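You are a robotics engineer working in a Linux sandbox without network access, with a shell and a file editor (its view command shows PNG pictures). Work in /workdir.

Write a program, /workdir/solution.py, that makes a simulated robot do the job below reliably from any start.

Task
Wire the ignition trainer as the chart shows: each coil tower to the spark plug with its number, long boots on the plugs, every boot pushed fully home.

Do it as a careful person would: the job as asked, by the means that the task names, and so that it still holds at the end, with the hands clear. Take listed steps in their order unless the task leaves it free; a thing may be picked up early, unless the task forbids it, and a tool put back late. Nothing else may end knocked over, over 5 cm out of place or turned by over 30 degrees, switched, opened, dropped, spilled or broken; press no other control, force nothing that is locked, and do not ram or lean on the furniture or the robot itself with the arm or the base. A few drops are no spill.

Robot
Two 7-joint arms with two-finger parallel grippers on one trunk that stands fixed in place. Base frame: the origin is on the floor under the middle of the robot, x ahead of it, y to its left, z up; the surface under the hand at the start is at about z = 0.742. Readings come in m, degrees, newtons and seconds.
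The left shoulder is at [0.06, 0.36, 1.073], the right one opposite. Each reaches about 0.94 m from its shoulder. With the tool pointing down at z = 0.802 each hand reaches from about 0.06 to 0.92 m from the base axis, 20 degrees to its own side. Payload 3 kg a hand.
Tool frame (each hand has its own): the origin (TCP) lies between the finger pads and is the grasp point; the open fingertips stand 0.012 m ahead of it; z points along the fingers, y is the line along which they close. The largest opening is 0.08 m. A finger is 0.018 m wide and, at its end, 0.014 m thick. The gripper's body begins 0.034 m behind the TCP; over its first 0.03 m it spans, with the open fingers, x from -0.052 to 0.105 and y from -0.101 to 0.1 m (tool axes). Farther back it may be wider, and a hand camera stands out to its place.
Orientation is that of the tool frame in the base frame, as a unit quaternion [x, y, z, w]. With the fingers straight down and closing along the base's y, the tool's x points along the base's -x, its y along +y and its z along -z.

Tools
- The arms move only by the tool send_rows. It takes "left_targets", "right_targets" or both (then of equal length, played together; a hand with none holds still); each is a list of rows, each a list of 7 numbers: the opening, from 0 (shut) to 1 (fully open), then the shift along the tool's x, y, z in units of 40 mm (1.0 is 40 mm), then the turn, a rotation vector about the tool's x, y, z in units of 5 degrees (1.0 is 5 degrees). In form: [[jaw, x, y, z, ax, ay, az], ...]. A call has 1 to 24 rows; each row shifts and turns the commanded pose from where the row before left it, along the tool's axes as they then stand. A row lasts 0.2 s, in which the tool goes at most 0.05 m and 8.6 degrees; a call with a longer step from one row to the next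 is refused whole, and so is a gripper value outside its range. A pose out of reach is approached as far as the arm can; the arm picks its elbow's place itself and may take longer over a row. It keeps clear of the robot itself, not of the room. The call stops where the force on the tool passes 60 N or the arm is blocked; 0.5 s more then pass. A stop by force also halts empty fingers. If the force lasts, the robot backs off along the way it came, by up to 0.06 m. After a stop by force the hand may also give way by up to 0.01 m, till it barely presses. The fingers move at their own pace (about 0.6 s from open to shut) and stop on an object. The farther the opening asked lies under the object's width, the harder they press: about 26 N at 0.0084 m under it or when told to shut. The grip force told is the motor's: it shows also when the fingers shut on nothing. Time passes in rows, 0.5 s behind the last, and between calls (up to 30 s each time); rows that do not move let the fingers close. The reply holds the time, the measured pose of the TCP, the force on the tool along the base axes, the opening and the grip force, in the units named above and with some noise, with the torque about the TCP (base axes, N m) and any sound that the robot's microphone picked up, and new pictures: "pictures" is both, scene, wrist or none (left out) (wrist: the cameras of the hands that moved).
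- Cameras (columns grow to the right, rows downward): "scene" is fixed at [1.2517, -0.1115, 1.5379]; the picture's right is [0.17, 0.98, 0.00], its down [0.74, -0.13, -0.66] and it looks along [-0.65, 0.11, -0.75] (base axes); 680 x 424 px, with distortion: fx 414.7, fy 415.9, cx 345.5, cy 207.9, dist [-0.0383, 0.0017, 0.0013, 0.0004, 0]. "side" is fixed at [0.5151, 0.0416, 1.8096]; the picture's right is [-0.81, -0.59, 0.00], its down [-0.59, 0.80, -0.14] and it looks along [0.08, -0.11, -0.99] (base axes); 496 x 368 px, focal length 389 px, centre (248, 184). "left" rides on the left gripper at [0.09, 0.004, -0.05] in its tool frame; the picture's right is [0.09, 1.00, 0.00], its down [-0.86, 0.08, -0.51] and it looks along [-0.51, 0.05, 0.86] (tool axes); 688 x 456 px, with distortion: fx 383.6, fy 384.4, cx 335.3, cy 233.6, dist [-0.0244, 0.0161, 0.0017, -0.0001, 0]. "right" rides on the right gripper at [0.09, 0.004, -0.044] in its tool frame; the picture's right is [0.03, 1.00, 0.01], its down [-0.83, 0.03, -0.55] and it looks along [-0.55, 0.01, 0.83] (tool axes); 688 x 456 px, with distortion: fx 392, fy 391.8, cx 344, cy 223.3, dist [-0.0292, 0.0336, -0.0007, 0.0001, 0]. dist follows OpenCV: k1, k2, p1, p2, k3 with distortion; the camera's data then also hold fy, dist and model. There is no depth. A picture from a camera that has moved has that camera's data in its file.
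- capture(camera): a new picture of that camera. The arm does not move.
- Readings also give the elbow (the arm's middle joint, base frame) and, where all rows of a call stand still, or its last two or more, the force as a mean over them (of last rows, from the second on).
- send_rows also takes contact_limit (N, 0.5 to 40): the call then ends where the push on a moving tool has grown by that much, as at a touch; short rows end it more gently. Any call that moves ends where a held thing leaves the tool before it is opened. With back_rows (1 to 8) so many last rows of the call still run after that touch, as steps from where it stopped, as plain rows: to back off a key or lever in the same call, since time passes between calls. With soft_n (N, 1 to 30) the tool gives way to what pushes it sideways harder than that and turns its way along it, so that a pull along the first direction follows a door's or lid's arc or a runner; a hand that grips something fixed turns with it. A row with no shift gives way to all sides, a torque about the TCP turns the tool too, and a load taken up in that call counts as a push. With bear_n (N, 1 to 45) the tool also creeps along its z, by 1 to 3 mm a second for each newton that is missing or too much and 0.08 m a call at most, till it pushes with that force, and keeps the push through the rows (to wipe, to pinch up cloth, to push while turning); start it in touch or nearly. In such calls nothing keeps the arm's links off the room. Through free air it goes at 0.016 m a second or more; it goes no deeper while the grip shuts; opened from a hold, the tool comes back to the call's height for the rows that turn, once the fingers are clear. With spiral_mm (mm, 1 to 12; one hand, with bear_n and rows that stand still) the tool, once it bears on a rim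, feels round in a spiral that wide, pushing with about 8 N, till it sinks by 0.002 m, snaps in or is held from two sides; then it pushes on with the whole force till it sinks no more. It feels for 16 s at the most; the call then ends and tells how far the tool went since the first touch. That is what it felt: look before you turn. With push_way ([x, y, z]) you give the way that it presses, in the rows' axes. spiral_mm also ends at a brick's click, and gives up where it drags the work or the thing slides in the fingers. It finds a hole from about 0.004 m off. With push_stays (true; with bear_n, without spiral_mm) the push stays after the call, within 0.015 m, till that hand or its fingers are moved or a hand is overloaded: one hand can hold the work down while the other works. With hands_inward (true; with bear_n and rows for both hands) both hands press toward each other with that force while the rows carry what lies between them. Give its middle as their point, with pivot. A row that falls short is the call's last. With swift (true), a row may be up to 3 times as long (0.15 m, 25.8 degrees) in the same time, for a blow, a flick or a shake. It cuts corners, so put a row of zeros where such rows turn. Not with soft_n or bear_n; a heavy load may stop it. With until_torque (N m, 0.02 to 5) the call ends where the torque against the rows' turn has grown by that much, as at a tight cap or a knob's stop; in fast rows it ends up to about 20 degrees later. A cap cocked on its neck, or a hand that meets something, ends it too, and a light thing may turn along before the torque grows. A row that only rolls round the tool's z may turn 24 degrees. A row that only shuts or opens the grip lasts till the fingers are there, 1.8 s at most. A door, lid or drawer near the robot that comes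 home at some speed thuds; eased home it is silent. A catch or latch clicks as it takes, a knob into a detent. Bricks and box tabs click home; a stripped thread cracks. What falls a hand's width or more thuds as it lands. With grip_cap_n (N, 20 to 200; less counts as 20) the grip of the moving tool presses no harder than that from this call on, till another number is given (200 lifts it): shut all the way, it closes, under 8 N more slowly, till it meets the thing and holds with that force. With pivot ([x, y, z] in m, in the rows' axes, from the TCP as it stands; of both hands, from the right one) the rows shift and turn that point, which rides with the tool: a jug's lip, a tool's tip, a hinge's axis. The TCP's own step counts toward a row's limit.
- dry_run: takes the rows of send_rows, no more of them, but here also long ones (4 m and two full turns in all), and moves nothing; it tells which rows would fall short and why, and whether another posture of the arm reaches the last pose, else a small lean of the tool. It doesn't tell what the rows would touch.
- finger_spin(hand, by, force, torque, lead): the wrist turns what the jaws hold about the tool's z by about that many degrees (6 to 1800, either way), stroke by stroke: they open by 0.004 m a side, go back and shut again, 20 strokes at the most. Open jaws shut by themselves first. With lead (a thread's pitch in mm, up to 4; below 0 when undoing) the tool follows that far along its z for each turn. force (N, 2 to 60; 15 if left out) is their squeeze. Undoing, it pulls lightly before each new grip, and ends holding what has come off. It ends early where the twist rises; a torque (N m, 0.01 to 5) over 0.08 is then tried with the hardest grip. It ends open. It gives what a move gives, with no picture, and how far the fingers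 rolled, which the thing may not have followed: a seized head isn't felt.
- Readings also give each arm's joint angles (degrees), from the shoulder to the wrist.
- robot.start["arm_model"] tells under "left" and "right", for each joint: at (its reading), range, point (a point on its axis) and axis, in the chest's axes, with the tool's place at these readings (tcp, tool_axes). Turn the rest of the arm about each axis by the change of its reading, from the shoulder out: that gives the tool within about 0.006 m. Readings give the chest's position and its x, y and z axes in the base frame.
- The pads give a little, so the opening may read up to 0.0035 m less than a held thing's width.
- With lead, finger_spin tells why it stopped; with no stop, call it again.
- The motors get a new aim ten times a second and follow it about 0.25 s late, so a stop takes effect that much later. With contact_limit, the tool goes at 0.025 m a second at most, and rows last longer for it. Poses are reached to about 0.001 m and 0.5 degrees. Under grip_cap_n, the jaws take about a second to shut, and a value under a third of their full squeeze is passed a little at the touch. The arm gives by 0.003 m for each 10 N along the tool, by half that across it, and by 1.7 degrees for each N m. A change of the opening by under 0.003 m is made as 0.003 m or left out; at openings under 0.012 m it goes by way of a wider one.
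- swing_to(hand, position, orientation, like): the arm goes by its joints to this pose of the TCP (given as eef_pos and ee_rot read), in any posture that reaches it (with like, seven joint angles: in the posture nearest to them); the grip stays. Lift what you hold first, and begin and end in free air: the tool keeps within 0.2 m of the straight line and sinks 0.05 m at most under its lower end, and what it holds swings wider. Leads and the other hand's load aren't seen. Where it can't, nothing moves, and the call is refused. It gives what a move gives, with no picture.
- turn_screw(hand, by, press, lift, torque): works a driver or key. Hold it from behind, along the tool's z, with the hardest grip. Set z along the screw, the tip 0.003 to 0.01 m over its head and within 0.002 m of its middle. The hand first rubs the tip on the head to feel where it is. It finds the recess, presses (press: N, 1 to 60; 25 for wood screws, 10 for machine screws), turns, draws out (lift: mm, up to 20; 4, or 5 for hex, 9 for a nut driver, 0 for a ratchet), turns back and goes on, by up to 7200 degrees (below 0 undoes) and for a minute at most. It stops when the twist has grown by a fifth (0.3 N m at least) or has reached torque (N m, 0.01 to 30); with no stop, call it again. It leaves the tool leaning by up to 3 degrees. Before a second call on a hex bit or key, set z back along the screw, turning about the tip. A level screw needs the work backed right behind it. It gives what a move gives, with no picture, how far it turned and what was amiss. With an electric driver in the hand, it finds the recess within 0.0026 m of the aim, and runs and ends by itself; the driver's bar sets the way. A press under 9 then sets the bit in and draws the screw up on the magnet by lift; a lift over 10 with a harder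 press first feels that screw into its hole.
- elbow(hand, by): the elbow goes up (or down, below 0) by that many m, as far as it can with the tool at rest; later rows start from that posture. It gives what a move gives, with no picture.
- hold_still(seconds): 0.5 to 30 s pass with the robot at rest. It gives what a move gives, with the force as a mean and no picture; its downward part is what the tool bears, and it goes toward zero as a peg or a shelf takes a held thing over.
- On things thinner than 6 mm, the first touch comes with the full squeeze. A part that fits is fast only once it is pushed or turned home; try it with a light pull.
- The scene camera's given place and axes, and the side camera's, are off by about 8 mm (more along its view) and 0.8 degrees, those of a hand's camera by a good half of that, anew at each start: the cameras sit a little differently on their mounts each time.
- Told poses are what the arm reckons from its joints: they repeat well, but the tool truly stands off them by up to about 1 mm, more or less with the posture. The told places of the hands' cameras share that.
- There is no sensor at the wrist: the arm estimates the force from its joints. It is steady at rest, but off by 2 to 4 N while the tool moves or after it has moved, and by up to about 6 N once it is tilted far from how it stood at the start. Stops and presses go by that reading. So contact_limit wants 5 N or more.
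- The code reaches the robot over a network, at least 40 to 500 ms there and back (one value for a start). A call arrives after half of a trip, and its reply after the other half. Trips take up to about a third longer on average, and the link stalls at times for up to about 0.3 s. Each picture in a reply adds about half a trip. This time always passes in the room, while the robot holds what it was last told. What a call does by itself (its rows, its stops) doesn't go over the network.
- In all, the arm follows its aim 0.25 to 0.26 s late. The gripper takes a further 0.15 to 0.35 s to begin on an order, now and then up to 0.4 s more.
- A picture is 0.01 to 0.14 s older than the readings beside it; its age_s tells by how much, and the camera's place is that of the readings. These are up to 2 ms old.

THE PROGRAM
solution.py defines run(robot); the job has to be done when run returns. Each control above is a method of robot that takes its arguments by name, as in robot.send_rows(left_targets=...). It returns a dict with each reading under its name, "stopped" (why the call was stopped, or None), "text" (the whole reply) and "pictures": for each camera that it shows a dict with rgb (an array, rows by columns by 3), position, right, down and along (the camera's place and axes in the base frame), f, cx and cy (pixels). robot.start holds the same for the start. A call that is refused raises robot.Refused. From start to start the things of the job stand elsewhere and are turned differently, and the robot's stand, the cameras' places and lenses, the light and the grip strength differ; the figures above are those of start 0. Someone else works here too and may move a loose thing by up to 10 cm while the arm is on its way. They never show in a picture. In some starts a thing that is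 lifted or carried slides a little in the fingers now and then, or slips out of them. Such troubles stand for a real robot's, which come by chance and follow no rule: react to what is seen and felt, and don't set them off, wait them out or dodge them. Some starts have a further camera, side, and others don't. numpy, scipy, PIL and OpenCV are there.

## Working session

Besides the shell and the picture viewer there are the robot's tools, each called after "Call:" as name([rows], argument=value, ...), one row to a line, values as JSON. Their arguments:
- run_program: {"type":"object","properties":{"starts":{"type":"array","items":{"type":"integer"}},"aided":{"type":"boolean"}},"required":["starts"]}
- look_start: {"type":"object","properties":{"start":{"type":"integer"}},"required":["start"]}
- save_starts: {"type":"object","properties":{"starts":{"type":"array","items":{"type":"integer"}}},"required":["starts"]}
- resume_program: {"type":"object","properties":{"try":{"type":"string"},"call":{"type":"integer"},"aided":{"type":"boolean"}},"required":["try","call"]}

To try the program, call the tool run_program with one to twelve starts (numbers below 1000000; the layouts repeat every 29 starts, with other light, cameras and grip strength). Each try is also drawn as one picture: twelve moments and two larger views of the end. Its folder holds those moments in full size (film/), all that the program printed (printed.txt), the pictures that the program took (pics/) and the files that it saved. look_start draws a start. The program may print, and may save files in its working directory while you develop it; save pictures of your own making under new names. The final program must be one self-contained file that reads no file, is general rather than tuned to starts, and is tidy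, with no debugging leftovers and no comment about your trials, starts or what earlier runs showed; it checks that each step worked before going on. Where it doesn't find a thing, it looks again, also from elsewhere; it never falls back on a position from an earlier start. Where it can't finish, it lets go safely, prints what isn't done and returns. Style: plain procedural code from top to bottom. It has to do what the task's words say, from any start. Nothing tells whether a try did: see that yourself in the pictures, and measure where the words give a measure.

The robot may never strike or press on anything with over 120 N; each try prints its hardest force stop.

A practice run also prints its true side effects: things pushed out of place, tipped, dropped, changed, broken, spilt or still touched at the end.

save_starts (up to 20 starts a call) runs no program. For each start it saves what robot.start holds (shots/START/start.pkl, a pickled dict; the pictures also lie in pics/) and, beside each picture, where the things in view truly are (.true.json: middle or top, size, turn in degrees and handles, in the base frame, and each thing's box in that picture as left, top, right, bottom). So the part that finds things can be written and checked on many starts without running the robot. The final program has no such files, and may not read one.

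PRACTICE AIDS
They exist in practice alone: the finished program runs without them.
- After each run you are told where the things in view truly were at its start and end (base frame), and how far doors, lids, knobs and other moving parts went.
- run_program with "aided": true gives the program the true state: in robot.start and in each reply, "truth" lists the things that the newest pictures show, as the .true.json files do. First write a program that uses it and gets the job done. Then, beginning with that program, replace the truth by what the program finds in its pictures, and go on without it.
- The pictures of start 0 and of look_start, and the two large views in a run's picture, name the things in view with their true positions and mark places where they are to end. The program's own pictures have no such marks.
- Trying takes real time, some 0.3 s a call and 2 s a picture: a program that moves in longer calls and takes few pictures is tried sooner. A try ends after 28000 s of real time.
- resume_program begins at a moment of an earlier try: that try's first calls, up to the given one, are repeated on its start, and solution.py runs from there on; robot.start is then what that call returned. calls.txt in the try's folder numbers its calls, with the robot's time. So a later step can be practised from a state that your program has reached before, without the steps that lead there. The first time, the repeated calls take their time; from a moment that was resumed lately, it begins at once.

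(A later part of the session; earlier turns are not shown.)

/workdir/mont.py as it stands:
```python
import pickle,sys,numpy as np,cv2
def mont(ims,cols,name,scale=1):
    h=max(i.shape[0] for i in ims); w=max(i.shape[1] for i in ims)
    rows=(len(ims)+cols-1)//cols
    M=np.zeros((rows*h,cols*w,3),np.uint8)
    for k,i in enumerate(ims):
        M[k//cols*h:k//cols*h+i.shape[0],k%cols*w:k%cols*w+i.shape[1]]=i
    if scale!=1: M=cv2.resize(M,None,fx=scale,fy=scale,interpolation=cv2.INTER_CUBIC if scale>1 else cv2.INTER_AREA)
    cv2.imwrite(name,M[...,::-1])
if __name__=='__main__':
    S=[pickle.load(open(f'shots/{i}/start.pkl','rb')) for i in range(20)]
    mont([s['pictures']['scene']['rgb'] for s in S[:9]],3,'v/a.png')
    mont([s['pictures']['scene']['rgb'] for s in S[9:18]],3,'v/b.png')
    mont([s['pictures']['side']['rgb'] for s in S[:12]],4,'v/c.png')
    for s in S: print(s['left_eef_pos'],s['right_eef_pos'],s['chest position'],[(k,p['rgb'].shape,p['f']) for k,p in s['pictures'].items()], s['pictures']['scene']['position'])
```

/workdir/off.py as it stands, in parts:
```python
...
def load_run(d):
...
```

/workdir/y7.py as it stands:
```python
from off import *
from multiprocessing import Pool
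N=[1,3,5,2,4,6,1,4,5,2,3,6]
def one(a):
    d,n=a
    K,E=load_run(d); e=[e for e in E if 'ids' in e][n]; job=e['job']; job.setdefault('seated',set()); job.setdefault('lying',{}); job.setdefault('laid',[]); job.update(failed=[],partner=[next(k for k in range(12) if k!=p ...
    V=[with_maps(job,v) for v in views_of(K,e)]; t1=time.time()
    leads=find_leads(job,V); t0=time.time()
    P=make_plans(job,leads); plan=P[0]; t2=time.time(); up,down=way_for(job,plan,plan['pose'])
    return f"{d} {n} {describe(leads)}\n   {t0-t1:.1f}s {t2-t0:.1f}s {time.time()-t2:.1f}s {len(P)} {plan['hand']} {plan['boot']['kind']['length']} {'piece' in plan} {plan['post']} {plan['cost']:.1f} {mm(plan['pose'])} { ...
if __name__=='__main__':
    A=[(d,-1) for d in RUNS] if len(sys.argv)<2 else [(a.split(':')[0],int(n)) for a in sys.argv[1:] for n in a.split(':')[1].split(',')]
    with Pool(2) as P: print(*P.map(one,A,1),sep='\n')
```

View /workdir/v/a.png

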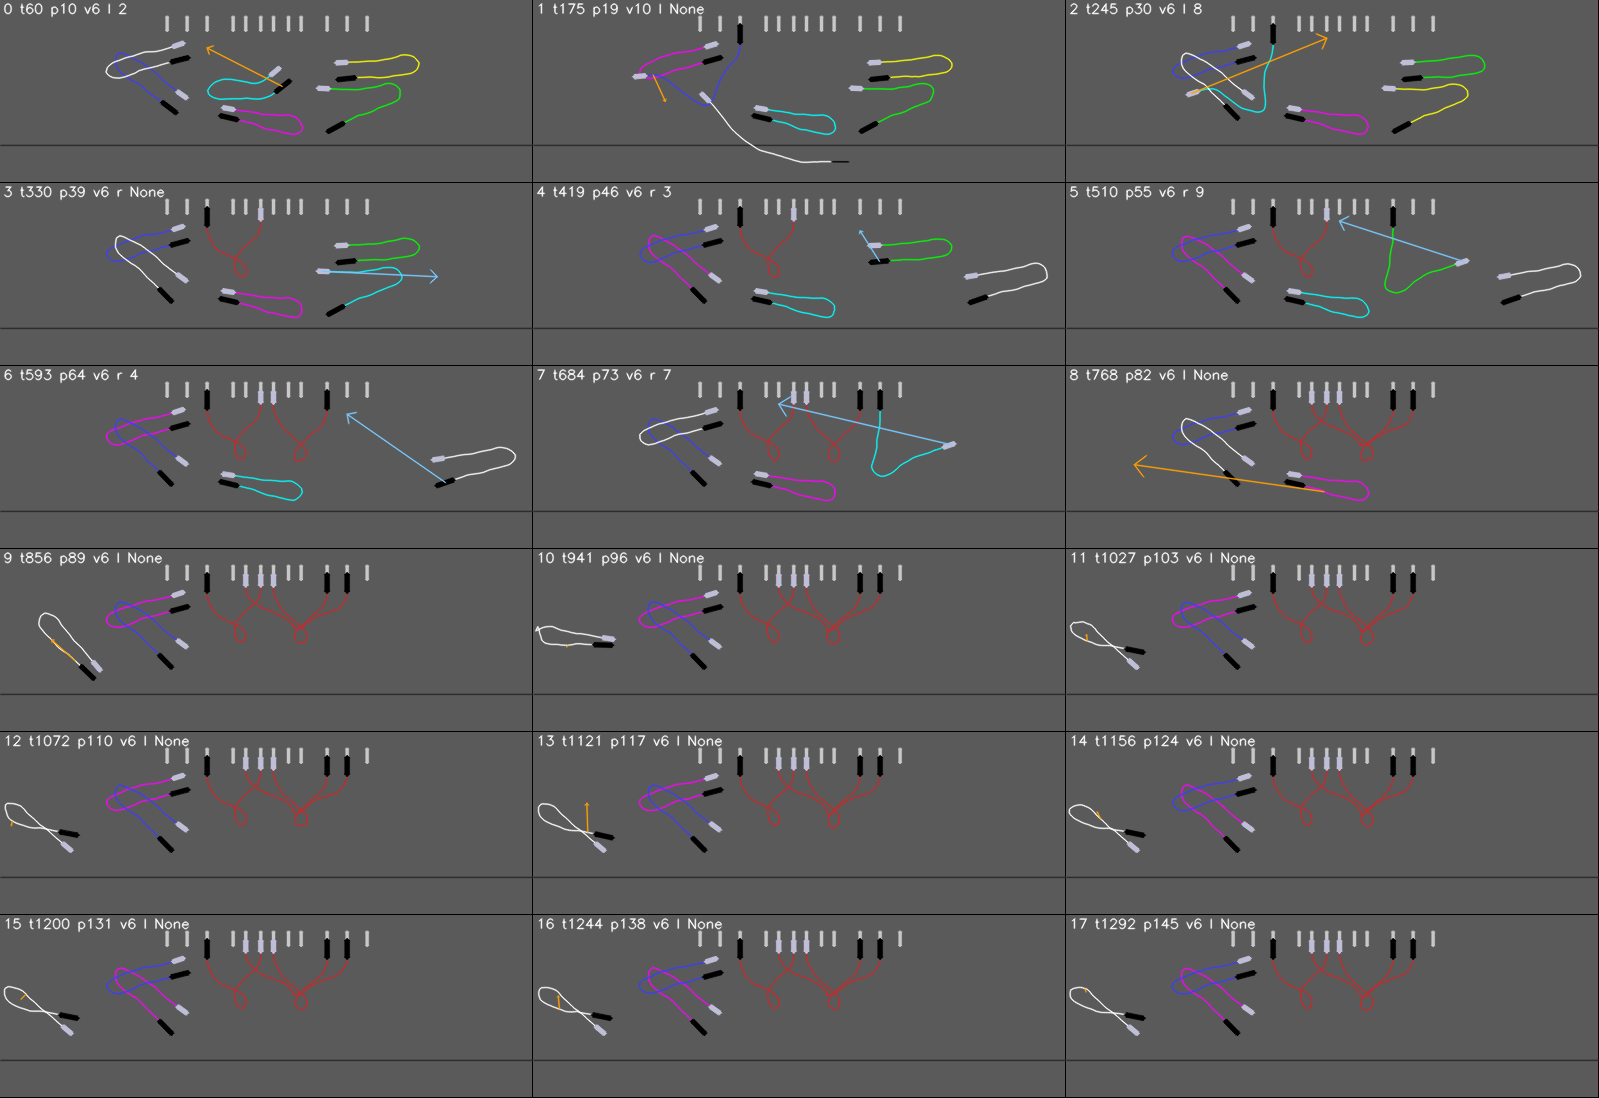

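```bash
cd /workdir && for r in 014 015; do echo == $r; tail -32 runs/${r}_start4/solution.py | cut -c1-200; cat runs/${r}_start4/log.txt | cut -c1-150 | head -30; done; cat exp2.py | tail -42 | cut -c1-200
```

```text
== 014
    job = {"robot": robot, "reply": start, "jaw": {hand: 1.0 for hand in SIDES}, "random": np.random.default_rng(0),
           "shoulder": {hand: np.add(start["chest position"], start["arm_model"][hand]["point"][0]) for hand in SIDES},
           "seated": set(), "failed": [], "laid": [], "lying": {}}
    undone = wire(job)
    move_both(job, {hand: lookout(job, hand, *REST) for hand in SIDES})
    print("Not done: " + undone if undone else "All six leads are fitted.")
    print('time %.0f plans %d failed %d pics %d' % (job['reply']['time'], sum(e['kind'] == 'plan' for e in EVENTS), len(job['failed']), len(KEPT)))  #DBG
_run = run
def run(robot):
    try:
        _run(robot)
    finally:
        dump()
KEYS={(0.497, 0.177): 0, (0.581, 0.194): 1, (0.619, 0.219): 2, (0.568, 0.21): 3, (0.611, 0.14): 4, (0.499, 0.123): 5, (0.553, 0.206): 6, (0.584, 0.178): 7, (0.408, 0.045): 8, (0.641, 0.222): 9, (0.408
from numpy import array
JOB={'frame': array([ 0.606418128, -0.008830786,  0.74353103 ,  4.476725919]), 'errors': {'left': array([-0.002447744,  0.004653544,  0.0108432  , -0.091852754,  0.327834068,  0.061147897]), 'right': 
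       [ 0.999755214, -0.009198941,  0.020121927],
       [-0.021509494, -0.617123977,  0.78657189 ]])), 'right': (array([ 0.079546566,  0.000118803, -0.037278084]), array([[ 0.031267291, -0.831897617, -0.554047571],
       [ 0.99947515 ,  0.030721641,  0.010276411],
       [ 0.008472328, -0.554078095,  0.832421579]]))}, 'focal': {'left': np.float64(367.2), 'right': np.float64(395.5)}, 'shoulder': {'left': array([0.0602, 0.3599, 1.073 ]), 'right': array([ 0.0602, 
def _run(robot):
    job=dict(JOB,robot=robot,reply=robot.start,jaw={'left':1.0,'right':0.0})
    p=pose_of(job,'right')
    def see():
        take_picture(job,'left')
    a=aimed(job,'left',p[:3]+[0,0,.05],.4,-55,25); move(job,'left',at_height(a,.3),a)
    set_jaw(job,'right',.022); move(job,'right',at_height(p,.17),contact_limit=15); set_jaw(job,'right',.08); see()
    move(job,'right',at_height(p,.03),contact_limit=15); see()
    move(job,'right',at_height(p,.03)+[0,-.03,0,0,0,0],contact_limit=15); see()
    move(job,'right',at_height(p,.06)+[0,-.045,0,0,0,0],contact_limit=15); see()
    move(job,'right',at_height(p,.1)+[0,-.06,0,0,0,0],contact_limit=15); see()
    move(job,'right',at_height(p,.17)+[0,-.06,0,0,0,0],contact_limit=15); see()
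[1299 p0]     right (-155.0 -541.2 168.9 -2 0 0) F [ 1. -1.  1.] gap 0.0223 {'contact_limit': 15}  
[1307 p1]     right (-154.7 -542.2 29.9 -2 -0 -0) F [ 2. -1.  1.] gap 0.0799 {'contact_limit': 15}  
[1309 p2]     right (-154.8 -571.8 30.6 -2 -0 0) F [-0.  1. -0.] gap 0.0799 {'contact_limit': 15}  
[1312 p3]     right (-154.3 -587.1 59.7 -2 -0 -0) F [-0. -1. -1.] gap 0.0799 {'contact_limit': 15}  
[1314 p4]     right (-154.7 -601.7 100.1 -2 -0 -0) F [ 0. -1. -1.] gap 0.0799 {'contact_limit': 15}  
[1318 p5]     right (-155.6 -601.9 170.2 -2 -0 -0) F [ 0. -1. -2.] gap 0.0799 {'contact_limit': 15}  
== 015

def run(robot):
    start = robot.start
    job = {"robot": robot, "reply": start, "jaw": {hand: 1.0 for hand in SIDES}, "random": np.random.default_rng(0),
           "shoulder": {hand: np.add(start["chest position"], start["arm_model"][hand]["point"][0]) for hand in SIDES},
           "seated": set(), "failed": [], "laid": [], "lying": {}}
    undone = wire(job)
    move_both(job, {hand: lookout(job, hand, *REST) for hand in SIDES})
    print("Not done: " + undone if undone else "All six leads are fitted.")
    print('time %.0f plans %d failed %d pics %d' % (job['reply']['time'], sum(e['kind'] == 'plan' for e in EVENTS), len(job['failed']), len(KEPT)))  #DBG
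_run = run
def run(robot):
    try:
        _run(robot)
    finally:
        dump()
KEYS={(0.497, 0.177): 0, (0.581, 0.194): 1, (0.619, 0.219): 2, (0.568, 0.21): 3, (0.611, 0.14): 4, (0.499, 0.123): 5, (0.553, 0.206): 6, (0.584, 0.178): 7, (0.408, 0.045): 8, (0.641, 0.222): 9, (0.408
from numpy import array
JOB={'frame': array([ 0.606418128, -0.008830786,  0.74353103 ,  4.476725919]), 'errors': {'left': array([-0.002447744,  0.004653544,  0.0108432  , -0.091852754,  0.327834068,  0.061147897]), 'right': 
       [ 0.999755214, -0.009198941,  0.020121927],
       [-0.021509494, -0.617123977,  0.78657189 ]])), 'right': (array([ 0.079546566,  0.000118803, -0.037278084]), array([[ 0.031267291, -0.831897617, -0.554047571],
       [ 0.99947515 ,  0.030721641,  0.010276411],
       [ 0.008472328, -0.554078095,  0.832421579]]))}, 'focal': {'left': np.float64(367.2), 'right': np.float64(395.5)}, 'shoulder': {'left': array([0.0602, 0.3599, 1.073 ]), 'right': array([ 0.0602, 
def _run(robot):
    job=dict(JOB,robot=robot,reply=robot.start,jaw={'left':1.0,'right':0.0})
    p=pose_of(job,'right')
    def see():
        take_picture(job,'left'); print(job['reply']['time'],mm(pose_of(job,'right')),job['reply'].get('heard'),job['reply']['stopped'],job['reply']['right_joint angles'])
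    a=aimed(job,'left',p[:3]+[0,0,.08],.45,-45,25); move(job,'left',at_height(a,.3),a)
    set_jaw(job,'right',.022); move(job,'right',at_height(p,.17),contact_limit=15); set_jaw(job,'right',.08); see()
    for r in (75,-55,-65,-80,0):
        move(job,'right',np.r_[p[:2],.17,p[3],0,r],contact_limit=20); see()
[1298 p0]     right (-155.2 -540.6 169.2 -2 -0 0) F [ 0. -1. -2.] gap 0.0223 {'contact_limit': 15}  
[1302 p1]     right (-154.0 -542.8 170.2 -2 -0 75) F [ 1. -0. -1.] gap 0.0799 {'contact_limit': 20}  
[1307 p2]     right (-154.1 -542.7 170.0 -2 -0 -49) F [ 1. -3.  2.] gap 0.0799 {'contact_limit': 20}  
[1310 p3]     right (-154.4 -542.1 170.7 -2 0 -54) F [-1. -2.  2.] gap 0.0799 {'contact_limit': 20}  HEARD thud
[1311 p4]     right (-154.4 -542.0 170.6 -2 0 -54) F [-1. -2.  2.] gap 0.0799 {'contact_limit': 20}  
[1313 p5]     right (-153.8 -541.9 170.7 -2 0 -0) F [ 0. -1.  1.] gap 0.0799 {'contact_limit': 20}  
from numpy import array
JOB={'frame': array([ 0.65208542 , -0.041836032,  0.730500185,  3.588103177]), 'errors': {'left': array([ 0.000597735,  0.00399447 , -0.002856893, -0.497418623,  0.167191577, -0.355335429]), 'right': 
       [ 0.998940092, -0.010381752,  0.044843198],
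       [-0.04121137 , -0.635651588,  0.77087527 ]])), 'right': (array([ 0.085075502, -0.006264051, -0.046185321]), array([[-0.059855481, -0.82439634 , -0.562839228],
       [ 0.998051028, -0.0394566  , -0.048345863],
       [ 0.01764843 , -0.564636035,  0.825151308]]))}, 'focal': {'left': np.float64(334.0), 'right': np.float64(404.9)}, 'shoulder': {'left': array([0.0601, 0.3601, 1.0732]), 'right': array([ 0.0601, 
def _run(robot):
    job=dict(JOB,robot=robot,reply=robot.start,jaw={'left':1.0,'right':0.0})
    def say(h,t): r=job['reply']; print(t,'%.0f'%r['time'],mm(pose_of(job,h)),np.round(np.array(r[h+'_force'])@about_z(job['frame'][3])),r[h+'_finger_gap'],r.get('heard') or '',(r['stopped'] or '')[20
    def ramp(h):
        for i in range(14):
            send(job,{h:[[job['jaw'][h],-.003/.04,0,0,0,0,0]]+still_rows(job,h,2)}); F=np.linalg.norm(job['reply'][h+'_force'])
            if F>6 or snapped(job): say(h,'ramp')
            if F>48 or snapped(job) or job['reply']['stopped']: break
    way=tool_axes(pose_of(job,'right'))[0].tolist()
    send(job,{'right':still_rows(job,'right',4)},bear_n=20,spiral_mm=6,push_way=way); say('right','spiral')
    set_jaw(job,'right',.026); p=pose_of(job,'right'); move(job,'right',[p[0],-.102,.0555,0,0,0],step=.002); set_jaw(job,'right',0); say('right','regrasp')
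    ramp('right'); move(job,'right',pose_of(job,'right')-[.008,0,0,0,0,0],step=.004)
    let_go(job,'right',.028); print(short_of_home(look(job,'right'),11)); move(job,'right',at_height(pose_of(job,'right'),.2),lookout(job,'right',*REST))
    behind=drawn_back(np.r_[home_boot(6)['pose'][:3]-[.012,0,0],0,0,0],.003); job['jaw']['left']=.027/.08
    move(job,'left',at_height(behind,.2),raised(behind,.04)); move(job,'left',behind,contact_limit=10)
    set_jaw(job,'left',.0092); ramp('left')
    move(job,'left',pose_of(job,'left')-[.025,0,0,0,0,0],step=.005); let_go(job,'left',.027)
    g=np.array([.002,.102,.0555,0,0,0]); move(job,'left',raised(g,.05)); print(short_of_home(look(job,'left'),6)); move(job,'left',g,contact_limit=10); set_jaw(job,'left',0); say('left','regrasp'); ra
    move(job,'left',pose_of(job,'left')-[.012,0,0,0,0,0],step=.004); let_go(job,'left',.027); print(short_of_home(look(job,'left'),6))
```

```bash
cd /workdir && cat pics.py; python -c "
from off import *
K,E=load_run('015_start4'); print(len(K))
"; python pics.py 015_start4 5 0.4 0 1 2 3 4 5 6 7 8 9 2>&1 | tail -1
```

```text
"""pics.py run cols scale id id ... (suffix d: draw leads)"""
from off import *
d=sys.argv[1]; K,E=load_run(d); ims=[]
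for a in sys.argv[4:]:
    i=int(a.rstrip('d')); e=[e for e in E if i in e.get('ids',[])]
    v=views_of(K,E[0],[i])[0]
    ims.append(draw(v,e[0]['leads'] if e and a.endswith('d') else []))
mont(ims,int(sys.argv[2]),'v/a.png',float(sys.argv[3]))
6
IndexError: list index out of range
```

```bash
cd /workdir && python -c "
from off import *
K,E=load_run('015_start4')
ims=[k['rgb'] for k in K[:5]]
K,E=load_run('011_start4')
ids=[i for i,k in enumerate(K) if 1295<k['reply']['time']<1330 and k['hand']=='right']
print(ids); ims.append(K[ids[0]]['rgb'])
mont(ims,3,'v/a.png',.6)
"
```

```text
[169, 171, 173, 175, 177]
```

View /workdir/v/a.png

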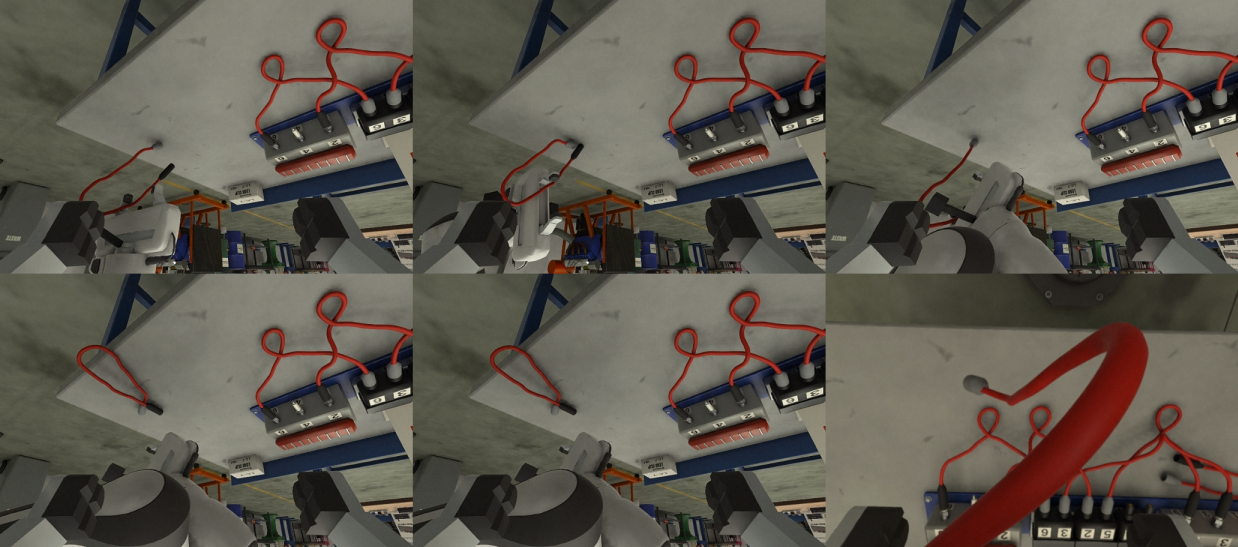

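View /workdir/v/a.png

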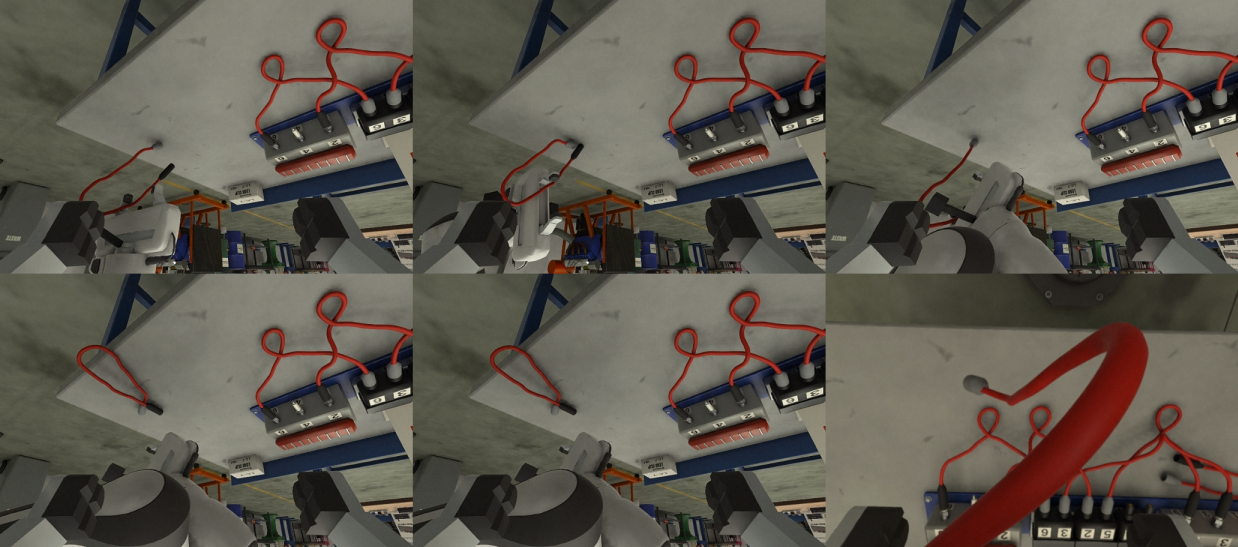

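```bash
cd /workdir && sed -i 's/SAFE_X/NEAREST_X/' src/g_cables.py && NOLAID=1 python y7.py 011_start0:0 011_start1:0 011_start2:0 011_start4:0 011_start6:0,1,3,8,10,19 011_start8:0 010_start9:0 010_start12:0 011_start17:0 011_start19:0 2>&1 | tail -20
```

```text
011_start0 0 0.0s 2.7s 0.0s l b1 l15 >0 -4.9 [  4.2 -13.3   3.3] (-110.0 224.7 18.7 235 15 6)  || r b26 lNone >None -3.6 [  1.5 -13.1]
011_start1 0 0.0s 2.7s 0.0s l b3 l0 >0 -9.3 [  2.5 -12.1   0.2] (-103.0 286.6 16.8 238 0 6)  || r b26 lNone >None -2.9 [  1.4 -12.4]
011_start2 0 0.0s 2.5s 0.0s r b3 l0 >3 -10.8 [  0.3 -11.4   0.4] (-182.1 -182.6 14.1 162 -1 0)  || r b72 l0 >None -3.9 [ -0.4 -11.4]
011_start4 0 0.0s 2.8s 0.6s l b72 l0 >None -5.7 [ -0.3 -13.5] (-118.9 -20.3 15.5 249 4 0) (-34.7 614.8 14.5 730 4 0) || l b3 l15 >3 0.5 [  2.1 -13.5  11.6]
011_start6 0 0.0s 3.0s 0.0s r b3 l0 >5 -5.4 [  3.6 -11.4   2.3] (-144.8 -238.5 16.5 96 1 0)  || l b72 l0 >None -2.2 [-0.3 -9.9]
011_start6 1 12.1s 1.9s 0.0s l b72 l0 >8 -29.1 [  0.9 -30.    0. ] (-138.3 486.9 29.4 96 -3 0)  || l b64 lNone >None -21.5 [  0.5 -30. ]
011_start6 3 0.0s 2.2s 0.0s r b3 l0 >3 -5.9 [  3.9 -11.4   1.6] (-144.7 -238.6 14.2 96 1 0)  || r b10 lNone >None -2.0 [  1.4 -11.4]
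011_start6 8 0.0s 1.3s 0.0s l b3 l8 >1 -1.0 [ 5.2 -7.8  1.7] (-89.3 263.2 18.1 285 3 6)  || l b10 lNone >None 1.7 [ 1.5 -7.8]
011_start6 10 0.0s 1.2s 0.0s l b3 l8 >1 -3.9 [ 2.5 -8.1  1.7] (-89.5 263.2 18.3 285 4 6)  || l b10 lNone >None 1.4 [ 1.5 -8.1]
011_start6 19 0.0s 1.2s 0.0s r b58 lNone >None -20.3 [  1.7 -30. ] (-128.5 -360.5 27.9 67 0 0) (-97.9 -340.2 55.0 103 0 0) || r b72 l25 >11 -16.5 [ 13.5 -30.    0. ]
011_start8 0 0.0s 2.6s 0.0s r b3 l25 >3 -7.4 [  2.3 -10.6   0. ] (-174.0 -23.3 16.6 389 -24 0)  || l b26 lNone >None -3.4 [  1.8 -13.3]
010_start9 0 0.0s 2.7s 0.0s r b3 l0 >5 -10.1 [  0.3 -12.2   1.7] (-137.1 -225.6 14.1 102 0 0)  || l b16 lNone >None -6.3 [  1.2 -15.5]
010_start12 0 0.0s 2.6s 0.0s l b3 l0 >2 -8.0 [  0.2 -11.3   3.1] (-163.3 -81.4 14.1 258 -1 0)  || l b72 l0 >None -3.6 [ -0.4 -11.3]
011_start17 0 0.0s 2.8s 0.7s r b24 lNone >None -5.7 [  2.1 -15.8] (-98.8 176.2 12.5 128 0 0) (-175.3 186.2 55.0 467 0 0) || r b3 l0 >3 5.9 [ 0.4 -3.2  8.7]
011_start19 0 0.0s 3.3s 0.5s r b3 l0 >None -5.7 [ -0.1 -13.6] (-127.7 -176.3 14.3 83 2 0) (-263.7 -464.3 14.1 500 2 0) || r b3 l0 >5 -2.9 [ -0.1 -13.6  10.8]
```

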